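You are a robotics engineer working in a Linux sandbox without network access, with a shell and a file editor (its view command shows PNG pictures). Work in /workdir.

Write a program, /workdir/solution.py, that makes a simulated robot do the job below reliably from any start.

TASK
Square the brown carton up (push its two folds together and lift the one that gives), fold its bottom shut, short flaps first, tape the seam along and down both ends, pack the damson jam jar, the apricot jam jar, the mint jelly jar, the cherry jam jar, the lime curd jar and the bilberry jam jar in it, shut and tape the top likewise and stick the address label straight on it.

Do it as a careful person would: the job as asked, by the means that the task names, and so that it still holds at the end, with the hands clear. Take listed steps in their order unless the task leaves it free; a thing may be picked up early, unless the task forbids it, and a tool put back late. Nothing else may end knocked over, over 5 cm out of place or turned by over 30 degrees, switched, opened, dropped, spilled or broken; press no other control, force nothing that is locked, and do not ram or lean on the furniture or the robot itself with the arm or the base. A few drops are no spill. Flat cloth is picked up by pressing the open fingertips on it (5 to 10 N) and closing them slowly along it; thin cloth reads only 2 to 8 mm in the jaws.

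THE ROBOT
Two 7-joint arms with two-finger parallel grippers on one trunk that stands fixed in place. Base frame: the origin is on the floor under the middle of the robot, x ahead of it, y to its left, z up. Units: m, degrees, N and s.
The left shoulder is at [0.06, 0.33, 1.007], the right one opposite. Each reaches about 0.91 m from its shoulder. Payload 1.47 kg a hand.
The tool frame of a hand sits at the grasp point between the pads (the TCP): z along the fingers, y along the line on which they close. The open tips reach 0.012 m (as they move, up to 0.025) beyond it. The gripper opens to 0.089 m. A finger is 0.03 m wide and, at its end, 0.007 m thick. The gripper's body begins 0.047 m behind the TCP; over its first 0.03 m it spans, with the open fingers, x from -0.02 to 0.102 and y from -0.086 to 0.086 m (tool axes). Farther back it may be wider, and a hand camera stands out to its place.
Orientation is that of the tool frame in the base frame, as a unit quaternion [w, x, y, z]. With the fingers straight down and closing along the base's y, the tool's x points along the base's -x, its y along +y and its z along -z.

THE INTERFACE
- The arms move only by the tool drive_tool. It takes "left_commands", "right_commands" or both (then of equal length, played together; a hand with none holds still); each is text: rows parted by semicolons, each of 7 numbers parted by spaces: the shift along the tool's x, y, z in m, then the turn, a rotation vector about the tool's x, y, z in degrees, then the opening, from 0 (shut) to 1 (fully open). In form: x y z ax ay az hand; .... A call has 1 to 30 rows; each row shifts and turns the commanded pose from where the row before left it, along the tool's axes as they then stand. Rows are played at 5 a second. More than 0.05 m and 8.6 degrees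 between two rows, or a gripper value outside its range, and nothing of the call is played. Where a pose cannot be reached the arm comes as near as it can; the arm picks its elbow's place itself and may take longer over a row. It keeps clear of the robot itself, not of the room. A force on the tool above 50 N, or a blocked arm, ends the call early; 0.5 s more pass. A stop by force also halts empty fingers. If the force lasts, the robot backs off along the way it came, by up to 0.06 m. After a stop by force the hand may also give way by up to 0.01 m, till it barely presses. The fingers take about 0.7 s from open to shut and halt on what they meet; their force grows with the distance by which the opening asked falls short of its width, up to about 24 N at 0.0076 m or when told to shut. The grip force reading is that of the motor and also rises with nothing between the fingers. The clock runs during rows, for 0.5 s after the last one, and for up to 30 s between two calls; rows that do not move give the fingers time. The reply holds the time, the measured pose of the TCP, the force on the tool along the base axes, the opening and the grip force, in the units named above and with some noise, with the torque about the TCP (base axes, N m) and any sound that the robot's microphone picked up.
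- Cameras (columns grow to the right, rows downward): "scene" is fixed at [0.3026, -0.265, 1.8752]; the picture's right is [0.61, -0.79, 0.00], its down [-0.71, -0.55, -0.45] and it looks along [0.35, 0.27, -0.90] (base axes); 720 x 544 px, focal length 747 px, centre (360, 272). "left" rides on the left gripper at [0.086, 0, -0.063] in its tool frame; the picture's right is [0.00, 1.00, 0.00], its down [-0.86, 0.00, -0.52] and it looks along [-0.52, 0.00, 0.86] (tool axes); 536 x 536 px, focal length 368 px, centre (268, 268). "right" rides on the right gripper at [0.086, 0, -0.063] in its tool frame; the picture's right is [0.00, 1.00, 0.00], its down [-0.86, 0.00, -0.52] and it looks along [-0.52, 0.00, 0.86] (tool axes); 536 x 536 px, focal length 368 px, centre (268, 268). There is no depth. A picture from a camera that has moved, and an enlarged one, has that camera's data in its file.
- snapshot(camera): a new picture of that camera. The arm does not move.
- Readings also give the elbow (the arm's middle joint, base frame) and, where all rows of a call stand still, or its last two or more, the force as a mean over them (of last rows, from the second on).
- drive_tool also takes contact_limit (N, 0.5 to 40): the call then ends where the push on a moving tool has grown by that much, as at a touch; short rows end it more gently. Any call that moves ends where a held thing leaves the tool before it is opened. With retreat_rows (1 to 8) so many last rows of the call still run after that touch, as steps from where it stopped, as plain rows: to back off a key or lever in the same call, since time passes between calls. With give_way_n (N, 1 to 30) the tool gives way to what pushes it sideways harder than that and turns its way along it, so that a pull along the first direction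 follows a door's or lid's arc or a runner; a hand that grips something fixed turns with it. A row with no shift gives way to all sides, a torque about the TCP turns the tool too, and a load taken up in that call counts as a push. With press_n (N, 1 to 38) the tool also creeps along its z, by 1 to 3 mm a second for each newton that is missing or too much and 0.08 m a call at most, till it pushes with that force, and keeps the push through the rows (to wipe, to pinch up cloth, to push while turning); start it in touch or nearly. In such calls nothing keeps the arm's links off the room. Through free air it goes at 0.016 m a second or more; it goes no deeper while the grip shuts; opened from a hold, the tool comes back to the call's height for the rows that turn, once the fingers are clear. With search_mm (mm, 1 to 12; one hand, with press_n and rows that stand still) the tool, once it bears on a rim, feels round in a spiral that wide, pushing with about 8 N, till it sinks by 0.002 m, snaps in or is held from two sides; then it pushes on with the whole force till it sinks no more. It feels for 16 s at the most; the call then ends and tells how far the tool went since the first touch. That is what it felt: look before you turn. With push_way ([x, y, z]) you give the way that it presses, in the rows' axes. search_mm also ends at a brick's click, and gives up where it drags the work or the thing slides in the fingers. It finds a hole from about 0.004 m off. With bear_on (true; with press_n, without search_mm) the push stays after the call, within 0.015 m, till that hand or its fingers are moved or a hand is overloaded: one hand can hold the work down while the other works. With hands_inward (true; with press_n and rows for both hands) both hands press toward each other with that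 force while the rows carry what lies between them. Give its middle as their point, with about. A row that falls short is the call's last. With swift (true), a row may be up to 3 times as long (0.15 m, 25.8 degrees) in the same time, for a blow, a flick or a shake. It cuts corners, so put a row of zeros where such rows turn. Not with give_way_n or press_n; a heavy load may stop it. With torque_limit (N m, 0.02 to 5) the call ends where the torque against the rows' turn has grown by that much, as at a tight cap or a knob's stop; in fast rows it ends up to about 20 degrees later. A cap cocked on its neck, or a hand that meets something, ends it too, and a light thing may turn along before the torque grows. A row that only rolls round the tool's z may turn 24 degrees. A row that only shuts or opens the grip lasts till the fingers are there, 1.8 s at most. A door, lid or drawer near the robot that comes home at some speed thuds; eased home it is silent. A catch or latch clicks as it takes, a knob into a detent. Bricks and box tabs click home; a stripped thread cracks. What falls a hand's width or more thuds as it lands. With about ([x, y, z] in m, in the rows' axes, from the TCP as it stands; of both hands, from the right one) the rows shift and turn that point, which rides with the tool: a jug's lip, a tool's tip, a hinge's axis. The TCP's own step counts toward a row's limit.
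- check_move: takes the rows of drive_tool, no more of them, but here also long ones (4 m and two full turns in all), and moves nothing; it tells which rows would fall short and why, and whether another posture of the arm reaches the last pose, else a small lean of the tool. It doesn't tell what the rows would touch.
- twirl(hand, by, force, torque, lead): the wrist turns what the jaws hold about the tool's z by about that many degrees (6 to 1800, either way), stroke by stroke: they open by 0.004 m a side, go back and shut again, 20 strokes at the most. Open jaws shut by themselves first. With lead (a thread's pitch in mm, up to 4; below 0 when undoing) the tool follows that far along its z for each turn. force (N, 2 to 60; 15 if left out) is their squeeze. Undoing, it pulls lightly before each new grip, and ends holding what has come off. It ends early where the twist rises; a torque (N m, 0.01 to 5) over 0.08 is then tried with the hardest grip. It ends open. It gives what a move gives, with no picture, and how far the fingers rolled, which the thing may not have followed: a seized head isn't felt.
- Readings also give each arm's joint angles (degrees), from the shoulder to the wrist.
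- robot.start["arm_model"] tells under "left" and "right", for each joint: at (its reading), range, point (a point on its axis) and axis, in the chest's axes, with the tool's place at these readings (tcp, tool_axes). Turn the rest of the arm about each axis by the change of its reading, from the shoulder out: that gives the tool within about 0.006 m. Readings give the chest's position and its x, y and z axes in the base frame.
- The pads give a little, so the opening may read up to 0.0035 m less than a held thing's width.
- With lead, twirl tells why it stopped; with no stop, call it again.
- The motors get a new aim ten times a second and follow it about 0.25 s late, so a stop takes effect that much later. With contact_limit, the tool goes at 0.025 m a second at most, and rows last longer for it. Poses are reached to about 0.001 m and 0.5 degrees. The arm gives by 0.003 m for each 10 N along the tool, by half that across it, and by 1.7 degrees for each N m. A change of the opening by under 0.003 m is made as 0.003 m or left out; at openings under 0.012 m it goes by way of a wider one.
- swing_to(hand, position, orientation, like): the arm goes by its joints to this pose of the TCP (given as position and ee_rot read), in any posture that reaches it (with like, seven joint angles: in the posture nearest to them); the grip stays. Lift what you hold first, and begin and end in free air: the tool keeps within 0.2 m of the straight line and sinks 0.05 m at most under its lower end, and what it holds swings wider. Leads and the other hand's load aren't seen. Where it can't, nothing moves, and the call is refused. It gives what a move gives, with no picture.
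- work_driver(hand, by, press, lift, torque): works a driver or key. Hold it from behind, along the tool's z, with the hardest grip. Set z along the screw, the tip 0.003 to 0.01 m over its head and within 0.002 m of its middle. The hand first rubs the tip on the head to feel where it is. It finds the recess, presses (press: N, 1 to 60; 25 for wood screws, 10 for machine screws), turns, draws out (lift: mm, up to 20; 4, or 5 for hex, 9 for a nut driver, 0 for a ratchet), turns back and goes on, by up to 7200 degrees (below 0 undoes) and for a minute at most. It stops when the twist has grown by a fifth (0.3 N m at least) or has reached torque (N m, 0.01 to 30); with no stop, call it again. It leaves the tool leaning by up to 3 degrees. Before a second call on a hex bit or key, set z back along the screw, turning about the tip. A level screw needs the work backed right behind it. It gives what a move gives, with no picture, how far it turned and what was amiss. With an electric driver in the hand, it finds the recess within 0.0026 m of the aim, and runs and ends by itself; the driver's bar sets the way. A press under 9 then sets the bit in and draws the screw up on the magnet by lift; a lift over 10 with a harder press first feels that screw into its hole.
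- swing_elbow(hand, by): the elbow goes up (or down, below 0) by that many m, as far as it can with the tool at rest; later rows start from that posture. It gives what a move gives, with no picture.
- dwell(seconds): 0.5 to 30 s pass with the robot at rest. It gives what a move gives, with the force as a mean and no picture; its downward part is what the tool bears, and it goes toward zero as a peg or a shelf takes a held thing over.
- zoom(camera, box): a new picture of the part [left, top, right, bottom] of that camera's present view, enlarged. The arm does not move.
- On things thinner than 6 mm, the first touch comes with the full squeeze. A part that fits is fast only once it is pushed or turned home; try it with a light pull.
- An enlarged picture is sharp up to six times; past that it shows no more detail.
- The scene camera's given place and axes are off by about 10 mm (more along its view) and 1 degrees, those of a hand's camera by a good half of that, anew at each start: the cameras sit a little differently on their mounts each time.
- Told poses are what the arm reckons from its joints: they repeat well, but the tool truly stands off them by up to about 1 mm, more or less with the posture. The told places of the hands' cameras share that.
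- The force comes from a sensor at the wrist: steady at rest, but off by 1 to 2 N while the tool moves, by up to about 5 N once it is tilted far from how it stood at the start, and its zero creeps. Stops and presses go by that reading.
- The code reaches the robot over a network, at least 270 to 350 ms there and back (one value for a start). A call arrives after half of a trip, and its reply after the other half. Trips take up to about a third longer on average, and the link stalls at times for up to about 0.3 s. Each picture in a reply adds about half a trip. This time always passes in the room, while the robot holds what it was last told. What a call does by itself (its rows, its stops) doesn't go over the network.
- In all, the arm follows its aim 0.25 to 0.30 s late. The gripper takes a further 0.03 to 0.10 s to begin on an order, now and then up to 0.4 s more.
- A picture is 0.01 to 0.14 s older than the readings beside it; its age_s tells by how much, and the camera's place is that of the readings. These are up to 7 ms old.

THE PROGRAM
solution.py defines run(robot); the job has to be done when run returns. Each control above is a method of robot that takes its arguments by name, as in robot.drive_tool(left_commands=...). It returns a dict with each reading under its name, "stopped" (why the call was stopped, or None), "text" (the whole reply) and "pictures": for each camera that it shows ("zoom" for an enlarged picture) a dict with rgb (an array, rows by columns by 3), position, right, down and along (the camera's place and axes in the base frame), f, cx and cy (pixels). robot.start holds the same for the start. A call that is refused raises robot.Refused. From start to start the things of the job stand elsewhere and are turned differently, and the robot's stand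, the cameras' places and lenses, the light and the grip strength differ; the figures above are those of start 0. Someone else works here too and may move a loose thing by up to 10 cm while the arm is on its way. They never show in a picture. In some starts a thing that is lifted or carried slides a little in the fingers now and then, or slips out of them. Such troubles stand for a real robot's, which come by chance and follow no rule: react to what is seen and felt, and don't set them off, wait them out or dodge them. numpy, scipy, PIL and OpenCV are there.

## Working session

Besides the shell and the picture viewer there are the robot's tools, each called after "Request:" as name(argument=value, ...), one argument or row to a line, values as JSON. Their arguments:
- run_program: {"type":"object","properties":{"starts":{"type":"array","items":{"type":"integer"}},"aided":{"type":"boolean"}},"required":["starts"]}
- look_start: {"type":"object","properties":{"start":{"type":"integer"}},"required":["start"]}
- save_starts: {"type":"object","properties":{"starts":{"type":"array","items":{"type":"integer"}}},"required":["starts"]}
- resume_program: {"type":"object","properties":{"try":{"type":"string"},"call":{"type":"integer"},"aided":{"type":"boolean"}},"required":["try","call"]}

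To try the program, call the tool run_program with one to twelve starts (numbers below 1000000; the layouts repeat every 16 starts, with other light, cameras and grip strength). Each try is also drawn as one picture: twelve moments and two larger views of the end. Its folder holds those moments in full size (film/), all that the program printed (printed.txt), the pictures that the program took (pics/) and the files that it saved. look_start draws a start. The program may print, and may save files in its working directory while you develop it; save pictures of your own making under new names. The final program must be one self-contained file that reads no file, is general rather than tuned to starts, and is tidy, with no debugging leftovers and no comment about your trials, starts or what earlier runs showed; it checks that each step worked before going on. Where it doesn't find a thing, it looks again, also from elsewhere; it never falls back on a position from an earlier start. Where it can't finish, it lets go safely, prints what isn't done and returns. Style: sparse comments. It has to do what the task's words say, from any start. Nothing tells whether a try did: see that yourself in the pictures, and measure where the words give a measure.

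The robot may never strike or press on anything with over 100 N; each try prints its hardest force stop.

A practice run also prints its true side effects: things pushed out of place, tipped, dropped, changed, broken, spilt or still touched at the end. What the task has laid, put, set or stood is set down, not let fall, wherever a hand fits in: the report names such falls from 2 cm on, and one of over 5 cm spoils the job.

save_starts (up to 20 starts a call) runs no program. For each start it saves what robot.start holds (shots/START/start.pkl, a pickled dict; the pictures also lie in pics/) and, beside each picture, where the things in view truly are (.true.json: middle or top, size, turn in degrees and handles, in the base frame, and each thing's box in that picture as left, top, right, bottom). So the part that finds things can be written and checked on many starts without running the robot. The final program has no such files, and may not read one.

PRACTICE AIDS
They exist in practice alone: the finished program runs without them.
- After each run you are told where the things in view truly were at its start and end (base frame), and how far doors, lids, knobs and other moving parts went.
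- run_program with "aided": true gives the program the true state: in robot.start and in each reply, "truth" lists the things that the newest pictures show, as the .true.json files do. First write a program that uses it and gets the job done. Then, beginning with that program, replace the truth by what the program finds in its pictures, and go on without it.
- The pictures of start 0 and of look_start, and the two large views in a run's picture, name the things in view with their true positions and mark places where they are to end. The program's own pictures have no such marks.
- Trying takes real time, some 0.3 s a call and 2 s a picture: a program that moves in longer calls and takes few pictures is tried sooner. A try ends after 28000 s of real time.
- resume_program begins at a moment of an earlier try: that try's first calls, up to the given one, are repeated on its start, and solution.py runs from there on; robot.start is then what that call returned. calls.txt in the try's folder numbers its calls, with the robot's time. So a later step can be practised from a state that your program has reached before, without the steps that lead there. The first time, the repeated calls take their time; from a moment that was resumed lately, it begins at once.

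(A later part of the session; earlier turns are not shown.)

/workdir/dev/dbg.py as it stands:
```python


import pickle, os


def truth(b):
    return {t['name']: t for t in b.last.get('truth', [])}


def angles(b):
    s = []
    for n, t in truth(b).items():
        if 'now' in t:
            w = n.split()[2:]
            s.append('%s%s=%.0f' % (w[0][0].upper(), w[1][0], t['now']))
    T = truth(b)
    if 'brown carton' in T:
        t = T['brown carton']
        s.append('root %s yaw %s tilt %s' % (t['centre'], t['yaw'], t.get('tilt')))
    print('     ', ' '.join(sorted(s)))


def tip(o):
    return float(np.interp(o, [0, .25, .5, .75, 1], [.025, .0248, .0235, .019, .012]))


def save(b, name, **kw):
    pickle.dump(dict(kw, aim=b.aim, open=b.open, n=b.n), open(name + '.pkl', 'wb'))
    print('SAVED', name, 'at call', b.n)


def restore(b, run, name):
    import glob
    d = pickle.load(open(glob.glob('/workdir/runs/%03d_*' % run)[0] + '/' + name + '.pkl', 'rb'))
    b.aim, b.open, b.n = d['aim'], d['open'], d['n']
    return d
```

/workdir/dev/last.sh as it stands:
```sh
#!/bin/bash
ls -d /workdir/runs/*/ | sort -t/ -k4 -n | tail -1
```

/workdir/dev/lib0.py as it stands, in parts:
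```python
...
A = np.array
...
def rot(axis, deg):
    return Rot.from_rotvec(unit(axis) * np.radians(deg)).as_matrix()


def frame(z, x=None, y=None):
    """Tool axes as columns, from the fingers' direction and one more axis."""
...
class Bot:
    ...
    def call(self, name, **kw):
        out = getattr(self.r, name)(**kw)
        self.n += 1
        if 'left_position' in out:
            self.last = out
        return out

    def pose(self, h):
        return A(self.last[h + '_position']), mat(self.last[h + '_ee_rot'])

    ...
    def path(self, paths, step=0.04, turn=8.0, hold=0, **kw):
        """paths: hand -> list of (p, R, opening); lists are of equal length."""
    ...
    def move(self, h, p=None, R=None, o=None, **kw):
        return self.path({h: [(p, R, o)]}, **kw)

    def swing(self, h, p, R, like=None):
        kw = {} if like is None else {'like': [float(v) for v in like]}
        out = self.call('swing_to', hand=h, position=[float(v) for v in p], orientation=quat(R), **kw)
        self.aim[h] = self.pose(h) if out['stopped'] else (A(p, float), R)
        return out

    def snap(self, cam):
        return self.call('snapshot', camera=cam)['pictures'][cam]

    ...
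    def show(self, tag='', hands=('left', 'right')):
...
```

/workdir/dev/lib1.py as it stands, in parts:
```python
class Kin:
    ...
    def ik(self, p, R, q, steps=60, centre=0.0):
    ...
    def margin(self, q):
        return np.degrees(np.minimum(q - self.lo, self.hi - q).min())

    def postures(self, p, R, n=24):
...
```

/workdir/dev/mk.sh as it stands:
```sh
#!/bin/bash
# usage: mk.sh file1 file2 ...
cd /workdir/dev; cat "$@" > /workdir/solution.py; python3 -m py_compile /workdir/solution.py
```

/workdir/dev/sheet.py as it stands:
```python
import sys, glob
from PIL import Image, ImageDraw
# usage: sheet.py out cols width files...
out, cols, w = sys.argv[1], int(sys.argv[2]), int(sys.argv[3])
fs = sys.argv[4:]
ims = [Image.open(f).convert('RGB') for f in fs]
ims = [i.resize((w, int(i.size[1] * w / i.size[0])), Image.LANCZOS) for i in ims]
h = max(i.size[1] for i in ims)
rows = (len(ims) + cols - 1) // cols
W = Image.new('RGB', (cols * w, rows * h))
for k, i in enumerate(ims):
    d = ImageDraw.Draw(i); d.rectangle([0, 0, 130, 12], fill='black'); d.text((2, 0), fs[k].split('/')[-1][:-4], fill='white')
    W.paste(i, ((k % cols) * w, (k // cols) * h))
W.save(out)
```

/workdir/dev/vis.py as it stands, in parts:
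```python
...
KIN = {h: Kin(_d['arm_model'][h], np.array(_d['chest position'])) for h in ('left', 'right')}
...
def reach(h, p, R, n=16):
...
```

Request:
run_program(
  starts=[7],
  aided=true,
)

```text
start 7: the program ran to its end; ended at 43 s after 20 calls; force stops 0; side effects: jam carton left is still touched; jam carton right is still touched; picture: runs/009_start7/film.png
truly, at the start (base frame, m): damson jam jar middle [0.458, 0.333, 0.772], turned 129.0 degrees; brown carton inside top [0.56, 0.085, 0.828], turned -90.0 degrees; apricot jam jar middle [0.779, 0.159, 0.772], turned -10.0 degrees; mint jelly jar middle [0.763, 0.256, 0.772], turned -133.0 degrees; cherry jam jar middle [0.784, -0.215, 0.772], turned -85.0 degrees; lime curd jar middle [0.489, -0.253, 0.772], turned 7.0 degrees; bilberry jam jar middle [0.695, -0.262, 0.772], turned -99.0 degrees; address label middle [0.63, 0.385, 0.816], turned -90.0 degrees; brown carton left bottom flap middle [0.515, 0.12, 0.749], turned to 0.0 degrees (shut 90.0, open 0.0); brown carton back bottom flap middle [0.511, -0.085, 0.752], turned to 0.0 degrees (shut 90.0, open 0.0); brown carton front bottom flap middle [0.511, 0.085, 0.742], turned to 0.0 degrees (shut 90.0, open 0.0); brown carton left wall middle [0.605, 0.12, 0.749], turned to 2.0 degrees (shut 90.0, open 0.0); brown carton back wall middle [0.605, -0.085, 0.752], turned to 178.0 degrees (shut 90.0, open 0.0); label feeder middle [0.656, 0.385, 0.777], turned -90.0 degrees; brown carton left top flap middle [0.695, 0.12, 0.749], turned to 0.0 degrees (shut 90.0, open 0.0)
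truly, at the end (base frame, m): damson jam jar middle [0.458, 0.333, 0.772], turned 129.0 degrees; brown carton inside top [0.562, -0.01, 0.828], turned -90.0 degrees; apricot jam jar middle [0.779, 0.159, 0.772], turned -10.0 degrees; mint jelly jar middle [0.763, 0.256, 0.772], turned -133.0 degrees; cherry jam jar middle [0.784, -0.215, 0.772], turned -85.0 degrees; lime curd jar middle [0.489, -0.253, 0.772], turned 7.0 degrees; bilberry jam jar middle [0.695, -0.262, 0.772], turned -99.0 degrees; address label middle [0.63, 0.385, 0.816], turned -90.0 degrees; brown carton right wall middle [0.606, -0.151, 0.826], turned to 76.9 degrees (shut 90.0, open 0.0); brown carton left wall middle [0.606, 0.093, 0.827], turned to 76.9 degrees (shut 90.0, open 0.0); brown carton right bottom flap middle [0.517, -0.151, 0.826], turned to -0.0 degrees (shut 90.0, open 0.0); brown carton right top flap middle [0.696, -0.151, 0.826], turned to -0.0 degrees (shut 90.0, open 0.0); brown carton left bottom flap middle [0.517, 0.093, 0.827], turned to 0.0 degrees (shut 90.0, open 0.0); brown carton left top flap middle [0.696, 0.093, 0.827], turned to 0.0 degrees (shut 90.0, open 0.0); brown carton back wall middle [0.606, -0.048, 0.911], turned to 103.1 degrees (shut 90.0, open 0.0); brown carton back bottom flap middle [0.513, -0.048, 0.911], turned to 0.0 degrees (shut 90.0, open 0.0)
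truly, parts that move: brown carton left bottom flap turns from 90 (shut) to 0 (open) degrees: 0 at the start, 0 to 0 on the way, 0 at the end; brown carton back bottom flap turns from 90 (shut) to 0 (open) degrees: 0 at the start, 0 to 0 on the way, 0 at the end; brown carton front bottom flap turns from 90 (shut) to 0 (open) degrees: 0 at the start, 0 to 0.1 on the way, 0.1 at the end; brown carton left wall turns from 90 (shut) to 0 (open) degrees: 2 at the start, 2 to 92.8 on the way, 76.9 at the end; brown carton back wall turns from 90 (shut) to 0 (open) degrees: 178 at the start, 87.2 to 178 on the way, 103.1 at the end; brown carton left top flap turns from 90 (shut) to 0 (open) degrees: 0 at the start, 0 to 0 on the way, 0 at the end; brown carton front top flap turns from 90 (shut) to 0 (open) degrees: 0 at the start, 0 to 0 on the way, 0 at the end; brown carton back top flap turns from 90 (shut) to 0 (open) degrees: 0 at the start, 0 to 0 on the way, 0 at the end
) o=43.9 | R 0.605 -0.219 0.770 e(-0.2 -3.8 -0.8) F(-0.2 -5.4 -0.5) o=43.9
      Bb=0 Bt=0 Bw=178 Fb=0 Ft=0 Lb=0 Lt=0 Lw=2
[8 t=20] phi 8 | L 0.606 0.220 0.766 e(0.6 4.6 0.1) F(-0.2 6.0 1.4) o=43.9 | R 0.605 -0.219 0.782 e(-0.2 -4.3 -0.4) F(-0.2 -5.3 -0.2) o=43.9
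      Bb=0 Bt=0 Bw=178 Fb=0 Ft=0 Lb=0 Lt=0 Lw=2
[9 t=22] phi 15 | L 0.606 0.219 0.766 e(0.6 6.3 0.0) F(-0.4 8.2 1.9) o=43.9 | R 0.605 -0.217 0.802 e(-0.3 -5.0 -0.4) F(0.1 -5.8 -0.1) o=43.9
      Bb=0 Bt=0 Bw=178 Fb=0 Ft=0 Lb=0 Lt=0 Lw=2
[10 t=24] phi 25 | L 0.606 0.216 0.766 e(1.3 9.6 0.0) F(-0.9 10.9 2.3) o=43.9 | R 0.605 -0.215 0.830 e(0.1 -8.0 0.7) F(-0.1 -9.3 1.1) o=43.9
      Bb=0 Bt=0 Bw=178 Fb=0 Ft=0 Lb=0 Lt=0 Lw=2
[11 t=26] phi 40 | L 0.608 0.209 0.766 e(2.6 17.4 -0.1) F(-0.9 20.9 3.8) o=44.4 | R 0.606 -0.211 0.868 e(0.9 -14.8 2.7) F(0.2 -16.8 3.9) o=43.9
      Bb=0 Bt=0 Bw=178 Fb=0 Ft=0 Lb=0 Lt=0 Lw=2
[12 t=28] phi 55 | L 0.606 0.184 0.766 e(1.0 10.3 -2.3) F(-0.5 12.0 -0.8) o=43.9 | R 0.606 -0.190 0.899 e(1.2 -6.6 5.7) F(-0.9 -7.9 7.8) o=43.9
      Bb=0 Bt=0 Bw=128 Fb=0 Ft=0 Lb=0 Lt=0 Lw=52
[13 t=30] phi 70 | L 0.607 0.163 0.768 e(1.6 9.4 -2.1) F(-0.1 11.3 -0.8) o=43.9 | R 0.607 -0.173 0.922 e(1.7 -6.4 8.0) F(-0.8 -6.7 12.5) o=44.4
      Bb=0 Bt=0 Bw=110 Fb=0 Ft=0 Lb=0 Lt=0 Lw=70
[14 t=32] phi 80 | L 0.607 0.148 0.769 e(2.4 8.9 -0.9) F(-0.2 11.3 -0.3) o=43.9 | R 0.607 -0.160 0.930 e(1.8 -5.5 8.6) F(-1.1 -5.8 13.2) o=44.4
      Bb=0 Bt=0 Bw=98 Fb=0 Ft=0 Lb=0 Lt=0 Lw=82
[15 t=34] phi 90 | L 0.608 0.135 0.770 e(2.8 8.9 -0.1) F(-0.2 12.0 0.1) o=43.9 | R 0.606 -0.146 0.933 e(1.3 -4.0 8.3) F(0.0 -4.7 12.1) o=44.4
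      Bb=0 Bt=0 Bw=87 Fb=0 Ft=0 Lb=0 Lt=0 Lw=93
      Bb=0 Bt=0 Bw=87 Fb=0 Ft=0 Lb=0 Lt=0 Lw=93
SAVED sq at call 16
[17 t=37] phi 80 | L 0.606 0.144 0.770 e(1.4 4.4 -0.4) F(-0.1 5.9 -0.5) o=43.9 | R 0.607 -0.159 0.929 e(2.0 -5.0 7.7) F(-0.0 -5.2 12.1) o=44.4
      Bb=0 Bt=0 Bw=92 Lb=0 Lt=0 Lw=88 Rb=-0 Rt=-0
[18 t=39] phi 70 | L 0.606 0.157 0.770 e(1.3 3.5 -0.1) F(0.3 4.7 -0.7) o=43.9 | R 0.606 -0.171 0.919 e(1.3 -4.6 5.8) F(-0.2 -4.7 9.2) o=43.9
      Bb=0 Bt=0 Bw=97 Lb=0 Lt=0 Lw=83 Rb=-0 Rt=-0
[19 t=41] phi 60 | L 0.606 0.169 0.771 e(1.4 2.5 2.5) F(0.1 3.8 3.5) o=43.9 | R 0.607 -0.183 0.907 e(1.5 -5.4 6.2) F(-0.2 -5.8 9.3) o=44.4
      Bb=0 Bt=0 Bw=101 Lb=0 Lt=0 Lw=79 Rb=-0 Rt=-0
[20 t=43] phi 50 | L 0.606 0.184 0.769 e(1.4 3.4 1.6) F(0.1 5.7 2.8) o=43.9 | R 0.606 -0.193 0.889 e(1.0 -5.2 4.2) F(-0.9 -6.5 7.9) o=44.4
      Bb=0 Bt=0 Bw=103 Lb=0 Lt=0 Lw=77 Rb=-0 Rt=-0
132.0847098827362
```

```bash
cd $(/workdir/dev/last.sh); pwd; head -c 3000 printed.txt
```

```text
/workdir/runs/009_start7
[5 t=13]  | L 0.605 0.229 0.766 e(0.0 -0.4 0.3) F(0.0 -0.2 0.1) o=43.9 | R 0.605 -0.229 0.766 e(-0.1 0.2 0.0) F(-0.3 0.1 -0.1) o=43.9
[6 t=16] pinch | L 0.605 0.220 0.766 e(0.2 3.8 0.1) F(-0.2 5.2 1.4) o=43.9 | R 0.605 -0.220 0.766 e(0.0 -4.0 0.3) F(-0.5 -5.0 0.4) o=43.9
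SAVED pinch at call 6
[7 t=18] phi 4 | L 0.605 0.220 0.766 e(0.2 4.3 0.1) F(-0.3 5.7 1.4) o=43.9 | R 0.605 -0.219 0.770 e(-0.2 -3.8 -0.8) F(-0.2 -5.4 -0.5) o=43.9
      Bb=0 Bt=0 Bw=178 Fb=0 Ft=0 Lb=0 Lt=0 Lw=2
[8 t=20] phi 8 | L 0.606 0.220 0.766 e(0.6 4.6 0.1) F(-0.2 6.0 1.4) o=43.9 | R 0.605 -0.219 0.782 e(-0.2 -4.3 -0.4) F(-0.2 -5.3 -0.2) o=43.9
      Bb=0 Bt=0 Bw=178 Fb=0 Ft=0 Lb=0 Lt=0 Lw=2
[9 t=22] phi 15 | L 0.606 0.219 0.766 e(0.6 6.3 0.0) F(-0.4 8.2 1.9) o=43.9 | R 0.605 -0.217 0.802 e(-0.3 -5.0 -0.4) F(0.1 -5.8 -0.1) o=43.9
      Bb=0 Bt=0 Bw=178 Fb=0 Ft=0 Lb=0 Lt=0 Lw=2
[10 t=24] phi 25 | L 0.606 0.216 0.766 e(1.3 9.6 0.0) F(-0.9 10.9 2.3) o=43.9 | R 0.605 -0.215 0.830 e(0.1 -8.0 0.7) F(-0.1 -9.3 1.1) o=43.9
      Bb=0 Bt=0 Bw=178 Fb=0 Ft=0 Lb=0 Lt=0 Lw=2
[11 t=26] phi 40 | L 0.608 0.209 0.766 e(2.6 17.4 -0.1) F(-0.9 20.9 3.8) o=44.4 | R 0.606 -0.211 0.868 e(0.9 -14.8 2.7) F(0.2 -16.8 3.9) o=43.9
      Bb=0 Bt=0 Bw=178 Fb=0 Ft=0 Lb=0 Lt=0 Lw=2
[12 t=28] phi 55 | L 0.606 0.184 0.766 e(1.0 10.3 -2.3) F(-0.5 12.0 -0.8) o=43.9 | R 0.606 -0.190 0.899 e(1.2 -6.6 5.7) F(-0.9 -7.9 7.8) o=43.9
      Bb=0 Bt=0 Bw=128 Fb=0 Ft=0 Lb=0 Lt=0 Lw=52
[13 t=30] phi 70 | L 0.607 0.163 0.768 e(1.6 9.4 -2.1) F(-0.1 11.3 -0.8) o=43.9 | R 0.607 -0.173 0.922 e(1.7 -6.4 8.0) F(-0.8 -6.7 12.5) o=44.4
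      Bb=0 Bt=0 Bw=110 Fb=0 Ft=0 Lb=0 Lt=0 Lw=70
[14 t=32] phi 80 | L 0.607 0.148 0.769 e(2.4 8.9 -0.9) F(-0.2 11.3 -0.3) o=43.9 | R 0.607 -0.160 0.930 e(1.8 -5.5 8.6) F(-1.1 -5.8 13.2) o=44.4
      Bb=0 Bt=0 Bw=98 Fb=0 Ft=0 Lb=0 Lt=0 Lw=82
[15 t=34] phi 90 | L 0.608 0.135 0.770 e(2.8 8.9 -0.1) F(-0.2 12.0 0.1) o=43.9 | R 0.606 -0.146 0.933 e(1.3 -4.0 8.3) F(0.0 -4.7 12.1) o=44.4
      Bb=0 Bt=0 Bw=87 Fb=0 Ft=0 Lb=0 Lt=0 Lw=93
      Bb=0 Bt=0 Bw=87 Fb=0 Ft=0 Lb=0 Lt=0 Lw=93
SAVED sq at call 16
[17 t=37] phi 80 | L 0.606 0.144 0.770 e(1.4 4.4 -0.4) F(-0.1 5.9 -0.5) o=43.9 | R 0.607 -0.159 0.929 e(2.0 -5.0 7.7) F(-0.0 -5.2 12.1) o=44.4
      Bb=0 Bt=0 Bw=92 Lb=0 Lt=0 Lw=88 Rb=-0 Rt=-0
[18 t=39] phi 70 | L 0.606 0.157 0.770 e(1.3 3.5 -0.1) F(0.3 4.7 -0.7) o=43.9 | R 0.606 -0.171 0.919 e(1.3 -4.6 5.8) F(-0.2 -4.7 9.2) o=43.9
      Bb=0 Bt=0 Bw=97 Lb=0 Lt=0 Lw=83 Rb=-0 Rt=-0
[19 t=41] phi 60 | L 0.606 0.169 0.771 e(1.4 2.5 2.5) F(0.1 3.8 3.5) o=43.9 | R 0.607 -0.183 0.907 e(1.5 -5.4 6.2) F(-0.2 -5.8 9.3) o=44.4
      Bb=0 Bt=0 Bw=101 Lb=0 Lt=0 Lw=79 Rb=-0 Rt=-0
[20 t=43] phi 50 | L 0.606 0.184 0.769 e(1.4 3.4 1.6) F(0.1 5.7 2.8) o=43.9 | R 0.606 -0.193 0.889 e(1.0 -5.2 4.2) F(-0.9 -6.5 7.9) o=44.4
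      Bb=0 Bt=0 Bw=103 Lb=0 Lt=0 Lw=77 Rb=-0 Rt=-0
132.0847098827362
```

View /workdir/runs/009_start7/film.png

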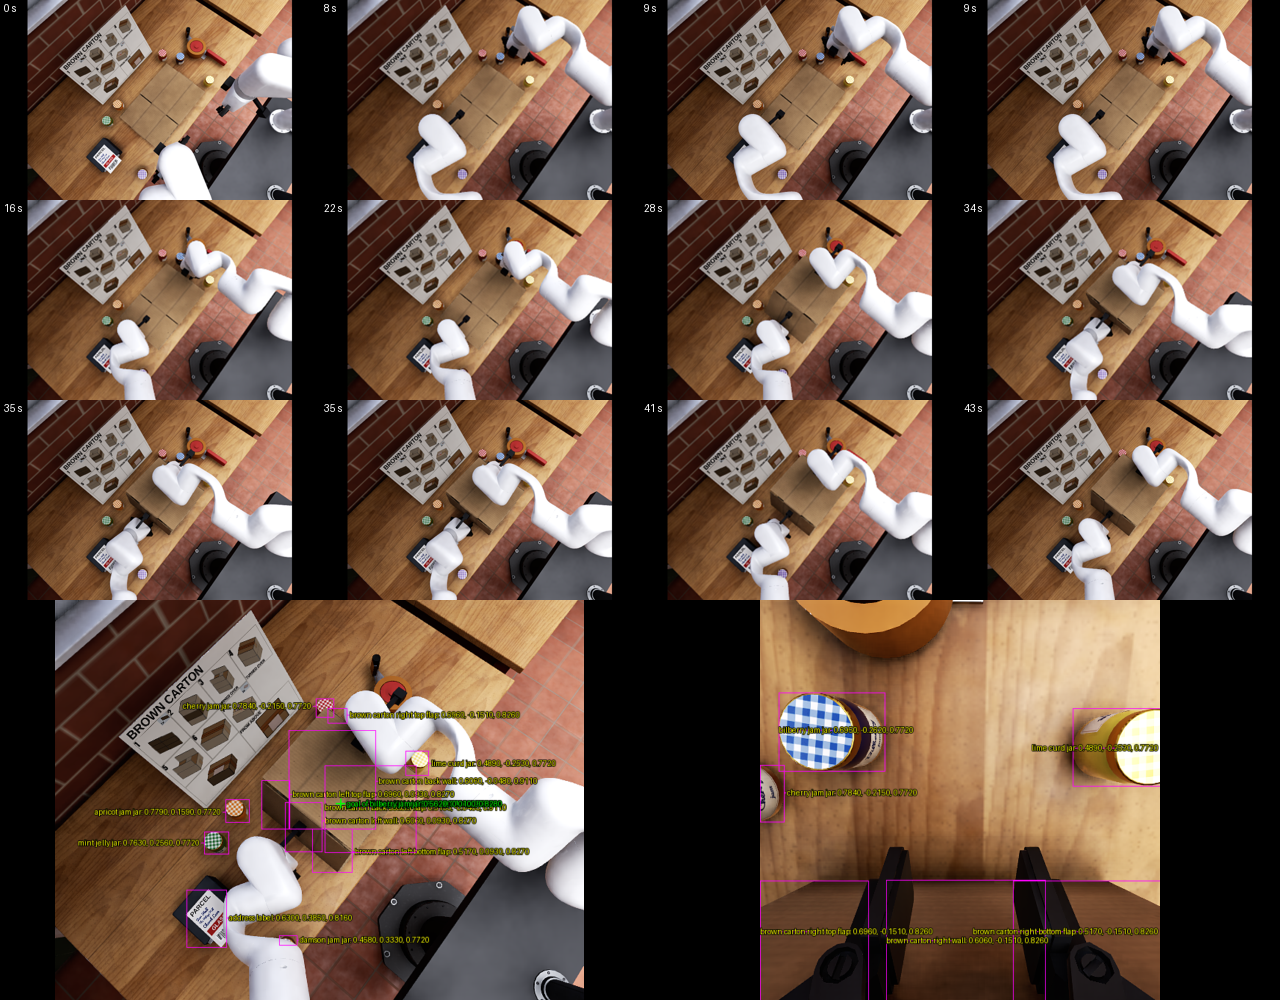

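```bash
cd /workdir/dev
cat > e1.py <<'EOF'

def expA(b):
    cx, yl, yr = 0.605, 0.205, -0.205
    o = 0.5
    RL = frame(-Z, x=-Y); RR = frame(-Z, x=-Y)
    b.swing('left', [cx, yl + 0.03, 0.95], RL, like=[0,0,0,90,0,90,0])
    b.swing('right', [cx, yr - 0.03, 0.95], RR, like=[0,0,0,90,0,90,0])
    b.path({'left': [(A([cx, yl + 0.024, 0.79]), RL, o)], 'right': [(A([cx, yr - 0.024, 0.79]), RR, o)]})
    b.path({'left': [(A([cx, yl + 0.024, 0.766]), RL, o)], 'right': [(A([cx, yr - 0.024, 0.766]), RR, o)]}, step=0.01)
    def poses(phi, pen):
        f = np.radians(phi)
        shift = 0.17 * (1 - np.cos(f)) * min(1, 0.6)
        fl = A([cx, yl - shift, 0.744])
        fr = fl + A([0, -0.24 - 0.17 * np.cos(f), 0.17 * np.sin(f) - 0.17 * np.sin(np.radians(2)) + 0.004])
        diag = np.degrees(np.arctan2(fr[2] - fl[2], fl[1] - fr[1]))
        R2 = rot(X, -diag) @ RR
        p2 = fr - R2 @ A([-0.015 + pen, 0, tip(o) - 0.006 - 0.01 * min(1, phi / 60)])
        t = max(0, phi - 45) * 0.9
        R1 = rot(X, -t) @ RL
        p1 = fl - R1 @ A([0.015, 0, tip(o)])
        p1[2] += 0.0025 + 0.74 - (p1 + R1 @ A([-0.015, 0, tip(o)]))[2]
        h = (p1 + R1 @ A([0.015, 0, tip(o)]))[2] - 0.744
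        p1[1] -= pen + (h / np.tan(f) if phi > 45 else 0)
        return (p1, R1), (p2, R2)
    P = poses(2, 0.014)
    b.path({'left': [P[0]], 'right': [P[1]]}, step=0.005); b.show('pinch')
    b.snap('scene')
    last = (2, 0.014)
    for phi in [(8, .014), (16, .014), (30, .01), (60, .005), (90, .003), (104, .003)]:
        P = [poses(*a) for a in np.linspace(last, phi, 7)[1:]]
        last = phi
        b.path({'left': [p[0] for p in P], 'right': [p[1] for p in P]})
        b.show('phi %d' % phi[0]); angles(b)
    save(b, 'sq')
    pl, Rl = b.aim['left']; pr, Rr = b.aim['right']
    b.path({'left': [(pl + [0, .02, .005],)], 'right': [(pr + [0, -.05, .03],)]}, step=0.008, hold=2); b.show('rel'); angles(b)
    b.call('dwell', seconds=3); angles(b)
    b.snap('scene'); angles(b)
    save(b, 'rel')


def expB(b):
    ro = A([0.769, -0.435, 0.769])
    R = frame(-Z, x=-X)
    g = ro + [-0.186, 0.032, 0.003]
    b.swing('right', g + [0, 0, 0.15], R, like=[0,0,0,90,0,90,-170]); print(b.last['right_joint angles'])
    b.move('right', g + [0, 0, 0.06], o=0.6); b.snap('right')
    b.move('right', g, step=0.02); b.show('down')
    b.move('right', o=0, hold=4); b.show('shut'); print(b.last['right_grip_force'])
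    b.move('right', g + [0, 0, 0.12], step=0.02, hold=2); b.show('lift'); print(b.last['right_torque'], truth(b).get('red tape gun'))
    b.snap('right'); b.snap('scene'); print(truth(b).get('red tape gun'))
    save(b, 'lift')


def run(robot):
    import time; t0 = time.time()
    b = Bot(robot)
    (expA if abs(b.pose('left')[0][0] - 0.42) < 0.002 else expB)(b)
    print(t0, time.time())
EOF
./mk.sh lib0.py dbg.py e1.py
python3 - <<'EOF'
exec(open('/workdir/dev/vis.py').read())
ro = A([0.769, -0.435, 0.769]); g = ro + [-0.186, 0.032, 0.003]
for x in (-X,X):
    print('grasp',x); reach('right',g,frame(-Z,x=x))
EOF
```

```text
grasp [-1. -0. -0.]
   right [ 47.  52. -64. 111.  57.  57. 136.] margin 39 elbow [ 0.26  -0.181  1.17 ] wrist [ 0.528 -0.35   1.019]
   right [  17.   66.  -55.   70. -126.  -69.  -39.] margin 26 elbow [ 0.341 -0.289  1.097] wrist [ 0.642 -0.451  1.019]
   right [ -66.   56.   68.  110.  -62.   61. -150.] margin 25 elbow [ 0.209 -0.542  1.154] wrist [ 0.517 -0.441  1.019]
   right [ 142.  -76. -108.   72.  109.  -78.   29.] margin 17 elbow [ 0.317 -0.469  1.064] wrist [ 0.649 -0.366  1.019]
grasp [1. 0. 0.]
   right [-58.  45.  56. 112. -49.  51.  24.] margin 69 elbow [ 0.217 -0.5    1.194] wrist [ 0.513 -0.433  1.019]
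   right [ 42.  44. -55. 112.  48.  51. -39.] margin 69 elbow [ 0.257 -0.211  1.196] wrist [ 0.524 -0.355  1.019]
   right [-34.  31.  27. 114. -21.  40.   7.] margin 67 elbow [ 0.231 -0.416  1.235] wrist [ 0.508 -0.412  1.019]
   right [  5.  28. -14. 115.  10.  38. -15.] margin 66 elbow [ 0.244 -0.326  1.241] wrist [ 0.51  -0.383  1.019]
   right [  20.   71.  -65.   71. -117.  -74.  137.] margin 21 elbow [ 0.343 -0.275  1.08 ] wrist [ 0.639 -0.455  1.019]
   right [ 141.  -78. -104.   72.  105.  -81. -149.] margin 14 elbow [ 0.317 -0.473  1.054] wrist [ 0.649 -0.364  1.019]
```

```bash
cd /workdir/dev; python3 - <<'EOF'
exec(open('/workdir/dev/vis.py').read())
def gunpose(roller, s, th, sx):
    a = -np.sin(np.radians(th))*s - np.cos(np.radians(th))*Z
    c = -np.cross(s, Z)   # s=-X -> c=-Y
    bb = np.cross(c, a)
    return roller - 0.186*a + 0.032*bb, frame(-c, x=sx*a)
k=KIN['right']
for yaw in (0,-20,20,-45,-90):
  s = rot(Z,yaw)@(-X)
  for sx in (1,-1):
   for top in (0.84,0.925):
    C=A([0.56,0,top])
    way=[(C-0.133*s-0.05*Z,0),(C-0.133*s+0.013*Z,0),(C+0.013*Z,20),(C+0.133*s+0.013*Z,70),(C+0.133*s-0.06*Z,70)]
    best=None
    for q in k.postures(*gunpose(way[0][0],s,way[0][1],sx),n=14):
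        qs=[q];ok=True
        for (p0,t0),(p1,t1) in zip(way,way[1:]):
            for u in np.linspace(0,1,5)[1:]:
                q=k.ik(*gunpose(p0+(p1-p0)*u,s,t0+(t1-t0)*u,sx),q,steps=20,centre=0.1)
                if q is None: ok=False;break
                qs.append(q)
            if not ok:break
        if ok:
            m=min(k.margin(q) for q in qs)
            if best is None or m>best[0]: best=(m,qs)
    print(yaw,sx,top,None if best is None else (round(best[0]),np.degrees(best[1][0]).round().astype(int).tolist(),np.degrees(best[1][-1]).round().astype(int).tolist()))
EOF
```

```text
0 1 0.84 (14, [-20, 69, 56, 67, 48, 58, 66], [-54, 39, 70, 162, 102, 54, -75])
0 1 0.925 (15, [-20, 62, 58, 66, 48, 58, 73], [-78, 58, 102, 166, 102, 28, -63])
0 -1 0.84 (9, [-27, 84, 78, 69, 18, 49, -101], [-51, 83, 42, 157, -88, -32, -111])
0 -1 0.925 (5, [-27, 78, 82, 69, 17, 49, -94], [-57, 70, 58, 166, -78, -33, -104])
-20 1 0.84 (11, [-28, 49, 49, 94, 86, 47, 41], [-13, 32, 59, 157, 154, 73, -92])
-20 1 0.925 (8, [9, 30, -3, 95, 107, 69, 53], [22, -9, 37, 160, 167, 65, -59])
-20 -1 0.84 (4, [60, 109, -98, 100, -159, 107, -79], [164, 97, -62, 155, -149, 64, -166])
-20 -1 0.925 (8, [-42, 58, 76, 96, 61, 29, -123], [7, 46, 51, 157, -19, -87, -105])
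20 1 0.84 None
20 1 0.925 None
20 -1 0.84 None
20 -1 0.925 None
-45 1 0.84 (2, [7, 45, -5, 110, -44, -73, -160], [140, 116, -79, 133, 15, -40, -145])
-45 1 0.925 (11, [-56, 89, 92, 105, -152, 4, -117], [25, 20, 45, 134, -155, 66, -96])
-45 -1 0.84 (14, [20, 47, -22, 108, -39, -79, 29], [83, 56, -11, 119, 32, -81, -65])
-45 -1 0.925 (17, [0, 33, 2, 112, -49, -64, 26], [71, 40, 3, 126, 29, -78, -79])
-90 1 0.84 (29, [-20, -2, 50, 150, -146, 62, -16], [69, 72, -6, 53, -99, 68, -122])
-90 1 0.925 (32, [13, -14, 14, 146, -143, 47, -24], [69, 61, -6, 59, -98, 67, -127])
-90 -1 0.84 (11, [7, -1, 22, 150, -146, 63, 164], [69, 72, -6, 53, -99, 68, 58])
-90 -1 0.925 (29, [90, -30, -60, 149, -146, 64, 133], [78, 64, -26, 59, -83, 58, 53])
```

```bash
cd /workdir/dev; python3 - <<'EOF'
s=open('e1.py').read()
s=s.replace("R = frame(-Z, x=-X)\n    g = ro","R = frame(-Z, x=X)\n    g = ro").replace("like=[0,0,0,90,0,90,-170]","like=[0,28,0,115,0,38,0]")
s=s.replace("""    save(b, 'lift')
""","""    save(b, 'lift')
    def gunpose(roller, th):
        s = -X
        a = -np.sin(np.radians(th))*s - np.cos(np.radians(th))*Z
        c = -np.cross(s, Z)
        return A(roller) - 0.186*a + 0.032*np.cross(c, a) + 0.003 * c, frame(-c, x=a)
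    b.move('right', g + [0, 0, 0.25])
    b.swing('right', *gunpose([0.68, -0.08, 0.83], 10), like=[-20, 62, 58, 66, 48, 58, 73]); b.show('work'); print(b.last['right_joint angles'], b.last['right_torque'])
    RL = frame(A([0, -np.sin(.35), -np.cos(.35)]), x=Y)
    b.swing('left', [0.63, 0.05, 0.85], RL, like=[0,40,0,90,0,90,90])
    b.move('left', A([0.63, 0.05, 0.78]))
    b.move('left', A([0.63, 0.05, 0.76]), step=0.004, contact_limit=5); b.show('hold')
    b.move('left', b.aim['left'][0] - [0, 0, 0.004], hold=2); b.show('hold')
    b.snap('left'); b.snap('scene'); print(truth(b).get('red tape gun'))
    save(b, 'work')
    b.move('right', *gunpose([0.68, -0.08, 0.78], 10))
    b.move('right', *gunpose([0.68, -0.08, 0.75], 10), step=0.004, contact_limit=4); b.show('touch')
    b.move('right', b.aim['right'][0] - [0, 0, 0.004], hold=2); b.show('press')
    b.snap('left')
    for k in range(3):
        b.move('right', b.aim['right'][0] - [0.025, 0, 0], step=0.01, hold=2); b.show('drag'); print(b.last['right_torque'])
    b.snap('left')
    b.move('right', b.aim['right'][0] + [-0.02, 0, 0.015], step=0.01, hold=2); b.show('up'); print(b.last['right_torque'])
    b.snap('left'); b.snap('scene'); print([n for n in truth(b)])
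    save(b, 'laid')
""")
open('e1.py','w').write(s)
EOF
./mk.sh lib0.py dbg.py e1.py
```

```text
(no output)
```

Request:
run_program(
  starts=[7,12],
  aided=true,
)

```text
start 7: the program ran to its end; ended at 34 s after 15 calls; force stops 0; side effects: none; picture: runs/010_start7/film.png
truly, at the start (base frame, m): damson jam jar middle [0.458, 0.333, 0.772], turned 129.0 degrees; brown carton inside top [0.56, 0.085, 0.828], turned -90.0 degrees; apricot jam jar middle [0.779, 0.159, 0.772], turned -10.0 degrees; mint jelly jar middle [0.763, 0.256, 0.772], turned -133.0 degrees; cherry jam jar middle [0.784, -0.215, 0.772], turned -85.0 degrees; lime curd jar middle [0.489, -0.253, 0.772], turned 7.0 degrees; bilberry jam jar middle [0.695, -0.262, 0.772], turned -99.0 degrees; address label middle [0.63, 0.385, 0.816], turned -90.0 degrees; brown carton left bottom flap middle [0.515, 0.12, 0.749], turned to 0.0 degrees (shut 90.0, open 0.0); brown carton back bottom flap middle [0.511, -0.085, 0.752], turned to 0.0 degrees (shut 90.0, open 0.0); brown carton front bottom flap middle [0.511, 0.085, 0.742], turned to 0.0 degrees (shut 90.0, open 0.0); brown carton left wall middle [0.605, 0.12, 0.749], turned to 2.0 degrees (shut 90.0, open 0.0); brown carton back wall middle [0.605, -0.085, 0.752], turned to 178.0 degrees (shut 90.0, open 0.0); label feeder middle [0.656, 0.385, 0.777], turned -90.0 degrees; brown carton left top flap middle [0.695, 0.12, 0.749], turned to 0.0 degrees (shut 90.0, open 0.0)
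truly, at the end (base frame, m): damson jam jar middle [0.458, 0.333, 0.772], turned 129.0 degrees; brown carton inside top [0.561, -0.022, 0.828], turned -90.0 degrees; apricot jam jar middle [0.779, 0.159, 0.772], turned -10.0 degrees; mint jelly jar middle [0.763, 0.256, 0.772], turned -133.0 degrees; cherry jam jar middle [0.784, -0.215, 0.772], turned -85.0 degrees; lime curd jar middle [0.489, -0.253, 0.772], turned 7.0 degrees; address label middle [0.63, 0.385, 0.816], turned -90.0 degrees; brown carton left wall middle [0.605, 0.032, 0.797], turned to 37.5 degrees (shut 90.0, open 0.0); brown carton back wall middle [0.606, -0.157, 0.849], turned to 142.5 degrees (shut 90.0, open 0.0); brown carton left top flap middle [0.695, 0.032, 0.797], turned to 0.0 degrees (shut 90.0, open 0.0); brown carton left bottom flap middle [0.515, 0.031, 0.797], turned to 0.0 degrees (shut 90.0, open 0.0); brown carton back bottom flap middle [0.512, -0.157, 0.849], turned to 0.0 degrees (shut 90.0, open 0.0); brown carton back top flap middle [0.7, -0.156, 0.849], turned to 0.0 degrees (shut 90.0, open 0.0); brown carton front top flap middle [0.699, -0.021, 0.742], turned to 0.0 degrees (shut 90.0, open 0.0); brown carton front bottom flap middle [0.512, -0.022, 0.742], turned to 0.0 degrees (shut 90.0, open 0.0); label feeder middle [0.656, 0.385, 0.777], turned -90.0 degrees
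truly, parts that move: brown carton left bottom flap turns from 90 (shut) to 0 (open) degrees: 0 at the start, 0 to 0 on the way, 0 at the end; brown carton back bottom flap turns from 90 (shut) to 0 (open) degrees: 0 at the start, 0 to 0 on the way, 0 at the end; brown carton front bottom flap turns from 90 (shut) to 0 (open) degrees: 0 at the start, 0 to 0.1 on the way, 0 at the end; brown carton left wall turns from 90 (shut) to 0 (open) degrees: 2 at the start, 2 to 106.9 on the way, 37.5 at the end; brown carton back wall turns from 90 (shut) to 0 (open) degrees: 178 at the start, 73.1 to 178 on the way, 142.5 at the end; brown carton left top flap turns from 90 (shut) to 0 (open) degrees: 0 at the start, 0 to 0 on the way, 0 at the end; brown carton front top flap turns from 90 (shut) to 0 (open) degrees: 0 at the start, 0 to 0 on the way, 0 at the end; brown carton back top flap turns from 90 (shut) to 0 (open) degrees: 0 at the start, 0 to 0 on the way, 0 at the end
[5 t=14] pinch | L 0.606 0.220 0.765 e(1.0 13.7 -0.6) F(-1.1 16.2 2.0) o=44.4 | R 0.605 -0.220 0.766 e(0.3 -13.7 0.6) F(0.1 -15.6 0.2) o=43.9
[7 t=16] phi 8 | L 0.606 0.220 0.765 e(1.2 14.5 -0.6) F(-1.4 16.7 2.1) o=44.4 | R 0.605 -0.218 0.783 e(0.0 -13.8 0.7) F(0.3 -16.5 0.1) o=43.9
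      Bb=0 Bt=0 Bw=178 Fb=0 Ft=0 Lb=0 Lt=0 Lw=2
[8 t=19] phi 16 | L 0.607 0.217 0.765 e(2.0 15.1 -0.5) F(-0.9 16.8 1.8) o=44.4 | R 0.606 -0.215 0.805 e(0.6 -13.6 1.7) F(0.6 -15.7 1.7) o=43.9
      Bb=0 Bt=0 Bw=165 Fb=0 Ft=0 Lb=0 Lt=0 Lw=15
[9 t=21] phi 30 | L 0.606 0.209 0.765 e(1.4 12.7 -0.7) F(-0.5 14.4 1.1) o=43.9 | R 0.606 -0.208 0.843 e(0.7 -10.0 2.3) F(0.2 -11.3 3.8) o=43.9
      Bb=0 Bt=0 Bw=152 Fb=0 Ft=0 Lb=0 Lt=0 Lw=28
[10 t=23] phi 60 | L 0.607 0.177 0.767 e(1.7 10.8 -1.5) F(-0.2 11.4 -1.1) o=43.9 | R 0.607 -0.185 0.908 e(1.7 -7.5 7.4) F(-0.7 -8.2 10.1) o=43.9
      Bb=0 Bt=0 Bw=121 Fb=0 Ft=0 Lb=0 Lt=0 Lw=59
[11 t=25] phi 90 | L 0.607 0.135 0.769 e(2.4 8.5 -0.6) F(-0.5 9.5 0.3) o=44.4 | R 0.606 -0.147 0.932 e(1.4 -4.3 7.3) F(0.3 -3.8 10.2) o=44.4
      Bb=0 Bt=0 Bw=88 Fb=0 Ft=0 Lb=0 Lt=0 Lw=92
[12 t=27] phi 104 | L 0.607 0.116 0.768 e(2.3 7.7 -0.9) F(-0.7 9.7 1.0) o=43.9 | R 0.607 -0.128 0.927 e(1.5 -2.6 6.7) F(-0.7 -2.1 9.3) o=44.4
      Bb=0 Bt=0 Bw=73 Fb=0 Ft=0 Lb=0 Lt=0 Lw=107
SAVED sq at call 12
[13 t=30] rel | L 0.605 0.129 0.774 e(0.1 0.2 0.5) F(-0.4 -0.7 0.6) o=43.9 | R 0.605 -0.176 0.950 e(0.0 -0.5 -0.4) F(-0.5 1.9 -0.6) o=43.9
      Bb=0 Bt=0 Bw=142 Fb=0 Ft=0 Lb=0 Lt=0 Lw=38
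      Bb=0 Bt=0 Bw=142 Fb=0 Ft=0 Lb=0 Lt=0 Lw=38
      Bb=0 Bt=0 Bw=142 Fb=0 Ft=0 Lb=0 Lt=0 Lw=38
SAVED rel at call 15
1798246898.298377 1798246938.3487465

start 12: the program crashed; ended at 15 s after 10 calls; force stops 0; side effects: parcel gun is still touched; parcel gun does not stay where it was left; picture: runs/010_start12/film.png
truly, at the start (base frame, m): damson jam jar middle [0.608, 0.275, 0.772], turned -130.0 degrees; brown carton inside top [0.621, 0.073, 0.828], turned -89.0 degrees; apricot jam jar middle [0.443, 0.223, 0.772], turned 60.0 degrees; mint jelly jar middle [0.73, 0.318, 0.772], turned -174.0 degrees; cherry jam jar middle [0.529, -0.245, 0.772], turned 107.0 degrees; lime curd jar middle [0.609, -0.259, 0.772], turned -66.0 degrees; bilberry jam jar middle [0.759, -0.239, 0.772], turned 138.0 degrees; address label middle [0.56, 0.422, 0.816], turned -74.0 degrees; brown carton back bottom flap middle [0.573, -0.098, 0.752], turned to 0.0 degrees (shut 90.0, open 0.0); brown carton right bottom flap middle [0.578, -0.133, 0.745], turned to -0.0 degrees (shut 90.0, open 0.0); brown carton back wall middle [0.667, -0.097, 0.752], turned to 178.0 degrees (shut 90.0, open 0.0); brown carton front bottom flap middle [0.571, 0.072, 0.742], turned to 0.0 degrees (shut 90.0, open 0.0); brown carton left bottom flap middle [0.575, 0.107, 0.749], turned to 0.0 degrees (shut 90.0, open 0.0); red tape gun middle [0.628, -0.385, 0.769], turned 0.0 degrees; brown carton back top flap middle [0.761, -0.095, 0.752], turned to 0.0 degrees (shut 90.0, open 0.0); brown carton left wall middle [0.665, 0.108, 0.749], turned to 2.0 degrees (shut 90.0, open 0.0)
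truly, at the end (base frame, m): damson jam jar middle [0.608, 0.275, 0.772], turned -130.0 degrees; brown carton inside top [0.621, 0.073, 0.828], turned -89.0 degrees; apricot jam jar middle [0.443, 0.223, 0.772], turned 60.0 degrees; mint jelly jar middle [0.73, 0.318, 0.772], turned -174.0 degrees; cherry jam jar middle [0.529, -0.245, 0.772], turned 107.0 degrees; lime curd jar middle [0.609, -0.259, 0.772], turned -66.0 degrees; bilberry jam jar middle [0.759, -0.239, 0.772], turned 138.0 degrees; address label middle [0.56, 0.422, 0.816], turned -74.0 degrees; red tape gun middle [0.629, -0.385, 1.017], turned 0.0 degrees; brown carton right bottom flap middle [0.578, -0.133, 0.745], turned to -0.0 degrees (shut 90.0, open 0.0); brown carton back bottom flap middle [0.573, -0.098, 0.752], turned to 0.0 degrees (shut 90.0, open 0.0); brown carton back wall middle [0.667, -0.097, 0.752], turned to 178.0 degrees (shut 90.0, open 0.0); brown carton left bottom flap middle [0.575, 0.107, 0.749], turned to 0.0 degrees (shut 90.0, open 0.0); brown carton front bottom flap middle [0.571, 0.072, 0.742], turned to 0.0 degrees (shut 90.0, open 0.0); brown carton back top flap middle [0.761, -0.095, 0.752], turned to 0.0 degrees (shut 90.0, open 0.0)
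truly, parts that move: brown carton back bottom flap turns from 90 (shut) to 0 (open) degrees: 0 at the start, 0 to 0 on the way, 0 at the end; brown carton right bottom flap turns from 90 (shut) to 0 (open) degrees: -0 at the start, -0 to -0 on the way, -0 at the end; brown carton back wall turns from 90 (shut) to 0 (open) degrees: 178 at the start, 178 to 178 on the way, 178 at the end; brown carton front bottom flap turns from 90 (shut) to 0 (open) degrees: 0 at the start, 0 to 0 on the way, 0 at the end; brown carton left bottom flap turns from 90 (shut) to 0 (open) degrees: 0 at the start, 0 to 0 on the way, 0 at the end; brown carton back top flap turns from 90 (shut) to 0 (open) degrees: 0 at the start, 0 to 0 on the way, 0 at the end; brown carton left wall turns from 90 (shut) to 0 (open) degrees: 2 at the start, 2 to 2 on the way, 2 at the end
[-6.1, 13.4, -2.1, 107.9, 0.7, 58.7, -8.5]
[4 t=7] down | L 0.353 0.170 1.106 e(0.0 0.1 0.0) F(0.2 -0.2 0.2) o=88.8 | R 0.583 -0.403 0.771 e(0.0 -0.3 -0.5) F(0.0 -0.1 0.1) o=53.6
[5 t=10] shut | L 0.353 0.170 1.106 e(0.0 0.0 0.0) F(0.1 -0.1 0.3) o=88.8 | R 0.583 -0.403 0.771 e(-0.1 -0.1 -0.5) F(-0.1 0.1 0.6) o=22.1
28.1
[6 t=12] lift | L 0.353 0.170 1.106 e(0.0 0.0 0.0) F(0.1 -0.2 0.3) o=88.8 | R 0.583 -0.403 0.892 e(0.1 -0.3 -0.1) F(-0.2 -0.1 -3.9) o=22.1
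[-0.07, 0.27, -0.01] {'name': 'red tape gun', 'centre': [0.629, -0.386, 0.888], 'size': [0.307, 0.125, 0.058], 'yaw': 0.0, 'tilt': 1, 'foot_top_z': [0.856, 0.92], 'handles': [[0.535, -0.403, 0.89]]}
{'name': 'red tape gun', 'centre': [0.629, -0.386, 0.888], 'size': [0.307, 0.125, 0.058], 'yaw': 0.0, 'tilt': 1, 'foot_top_z': [0.856, 0.92], 'handles': [[0.535, -0.403, 0.89]]}
SAVED lift at call 8
Traceback (most recent call last):
  File "solution.py", line 278, in run
    (expA if abs(b.pose('left')[0][0] - 0.42) < 0.002 else expB)(b)
    ~~~~~~~~~~~~~~~~~~~~~~~~~~~~~~~~~~~~~~~~~~~~~~~~~~~~~~~~~~~~^^^
  File "solution.py", line 255, in expB
    b.swing('right', *gunpose([0.68, -0.08, 0.83], 10), like=[-20, 62, 58, 66, 48, 58, 73]); b.show('work'); print(b.last['right_joint angles'], b.last['right_torque'])
    ~~~~~~~^^^^^^^^^^^^^^^^^^^^^^^^^^^^^^^^^^^^^^^^^^^^^^^^^^^^^^^^^^^^^^^^^^^^^^^^^^^^^^^^
  File "solution.py", line 109, in swing
    out = self.call('swing_to', hand=h, position=[float(v) for v in p], orientation=quat(R), **kw)
  File "solution.py", line 53, in call
    out = getattr(self.r, name)(**kw)
Refused: it found no way there; nothing moved
```

```bash
cd /workdir/runs; ls; cat 011*/printed.txt | cut -c1-260 | head -16
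```

```text
002_start1
003_start0
004_start12
005_start12
006_start0
007_start0
008_start7
009_start7
010_start12
010_start7cat: '011*/printed.txt': No such file or directory
```

```bash
cd /workdir/dev; python3 - <<'EOF'
s=open('dbg.py').read()
s=s.replace("glob.glob('/workdir/runs/%03d_*' % run)[0] + '/' + name + '.pkl'","glob.glob('/workdir/runs/%03d_*/%s.pkl' % (run, name))[0]")
open('dbg.py','w').write(s)
EOF
cat > e1.py <<'EOF'

def expA(b):
    restore(b, 10, 'sq')
    b.snap('scene')
    pr, Rr = b.aim['right']; pl, Rl = b.aim['left']
    piv = A([0.605, 0.099 - 0.24, 0.744])
    def at(phi):
        return piv + 0.17 * A([0, -np.cos(np.radians(phi)), np.sin(np.radians(phi))])
    off = pr - at(104)
    b.path({'left': [(pl + [0, .03, .01],), (pl + [0, .12, .1],)], 'right': [(at(110) + off,), (at(112) + off,)]}, step=0.015); b.show('112'); angles(b)
    b.move('left', pl + [0, .2, .25])
    for phi in (120, 130, 140, 150):
        b.move('right', at(phi) + off, step=0.01, hold=2); b.show(phi, ['right']); angles(b)
    save(b, 'p150')
    for phi in (140, 130, 120, 110, 100, 90, 80):
        b.move('right', at(phi) + off + [0, 0, 0.001 * (140 - phi) / 4], step=0.015, hold=2); b.show(phi, ['right']); angles(b)
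    b.move('right', at(80) + off + [0, -.03, .06], hold=3); angles(b)


def expB(b):
    restore(b, 10, 'lift')
    def gunpose(roller, th):
        s = -X
        a = -np.sin(np.radians(th))*s - np.cos(np.radians(th))*Z
        c = -np.cross(s, Z)
        return A(roller) - 0.186*a + 0.032*np.cross(c, a) + 0.003 * c, frame(-c, x=a)
    b.move('right', b.aim['right'][0] + [0, 0, 0.15])
    b.move('right', *gunpose([0.66, -0.08, 0.86], 10)); b.show('work'); print(b.last['right_joint angles'], b.last['right_torque'])
    RL = frame(A([0, -np.sin(.35), -np.cos(.35)]), x=Y)
    b.swing('left', [0.63, 0.05, 0.85], RL, like=[0,40,0,90,0,90,90])
    b.move('left', A([0.63, 0.05, 0.78]))
    b.move('left', A([0.63, 0.05, 0.76]), step=0.004, contact_limit=5); b.show('hold')
    b.move('left', b.aim['left'][0] - [0, 0, 0.004], hold=2); b.show('hold')
    b.snap('left'); b.snap('scene'); print(truth(b).get('red tape gun'))
    save(b, 'work')
    b.move('right', *gunpose([0.68, -0.08, 0.78], 10))
    b.move('right', *gunpose([0.68, -0.08, 0.75], 10), step=0.004, contact_limit=4); b.show('touch')
    b.move('right', b.aim['right'][0] - [0, 0, 0.004], hold=2); b.show('press')
    b.snap('left')
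    for k in range(3):
        b.move('right', b.aim['right'][0] - [0.025, 0, 0], step=0.01, hold=2); b.show('drag'); print(b.last['right_torque'])
    b.snap('left')
    b.move('right', b.aim['right'][0] + [-0.02, 0, 0.015], step=0.01, hold=2); b.show('up'); print(b.last['right_torque'])
    b.snap('left'); b.snap('scene'); print([n for n in truth(b)])
    save(b, 'laid')


def run(robot):
    b = Bot(robot)
    (expA if b.pose('left')[0][2] < 0.9 else expB)(b)
EOF
./mk.sh lib0.py dbg.py e1.py
```

```text
(no output)
```

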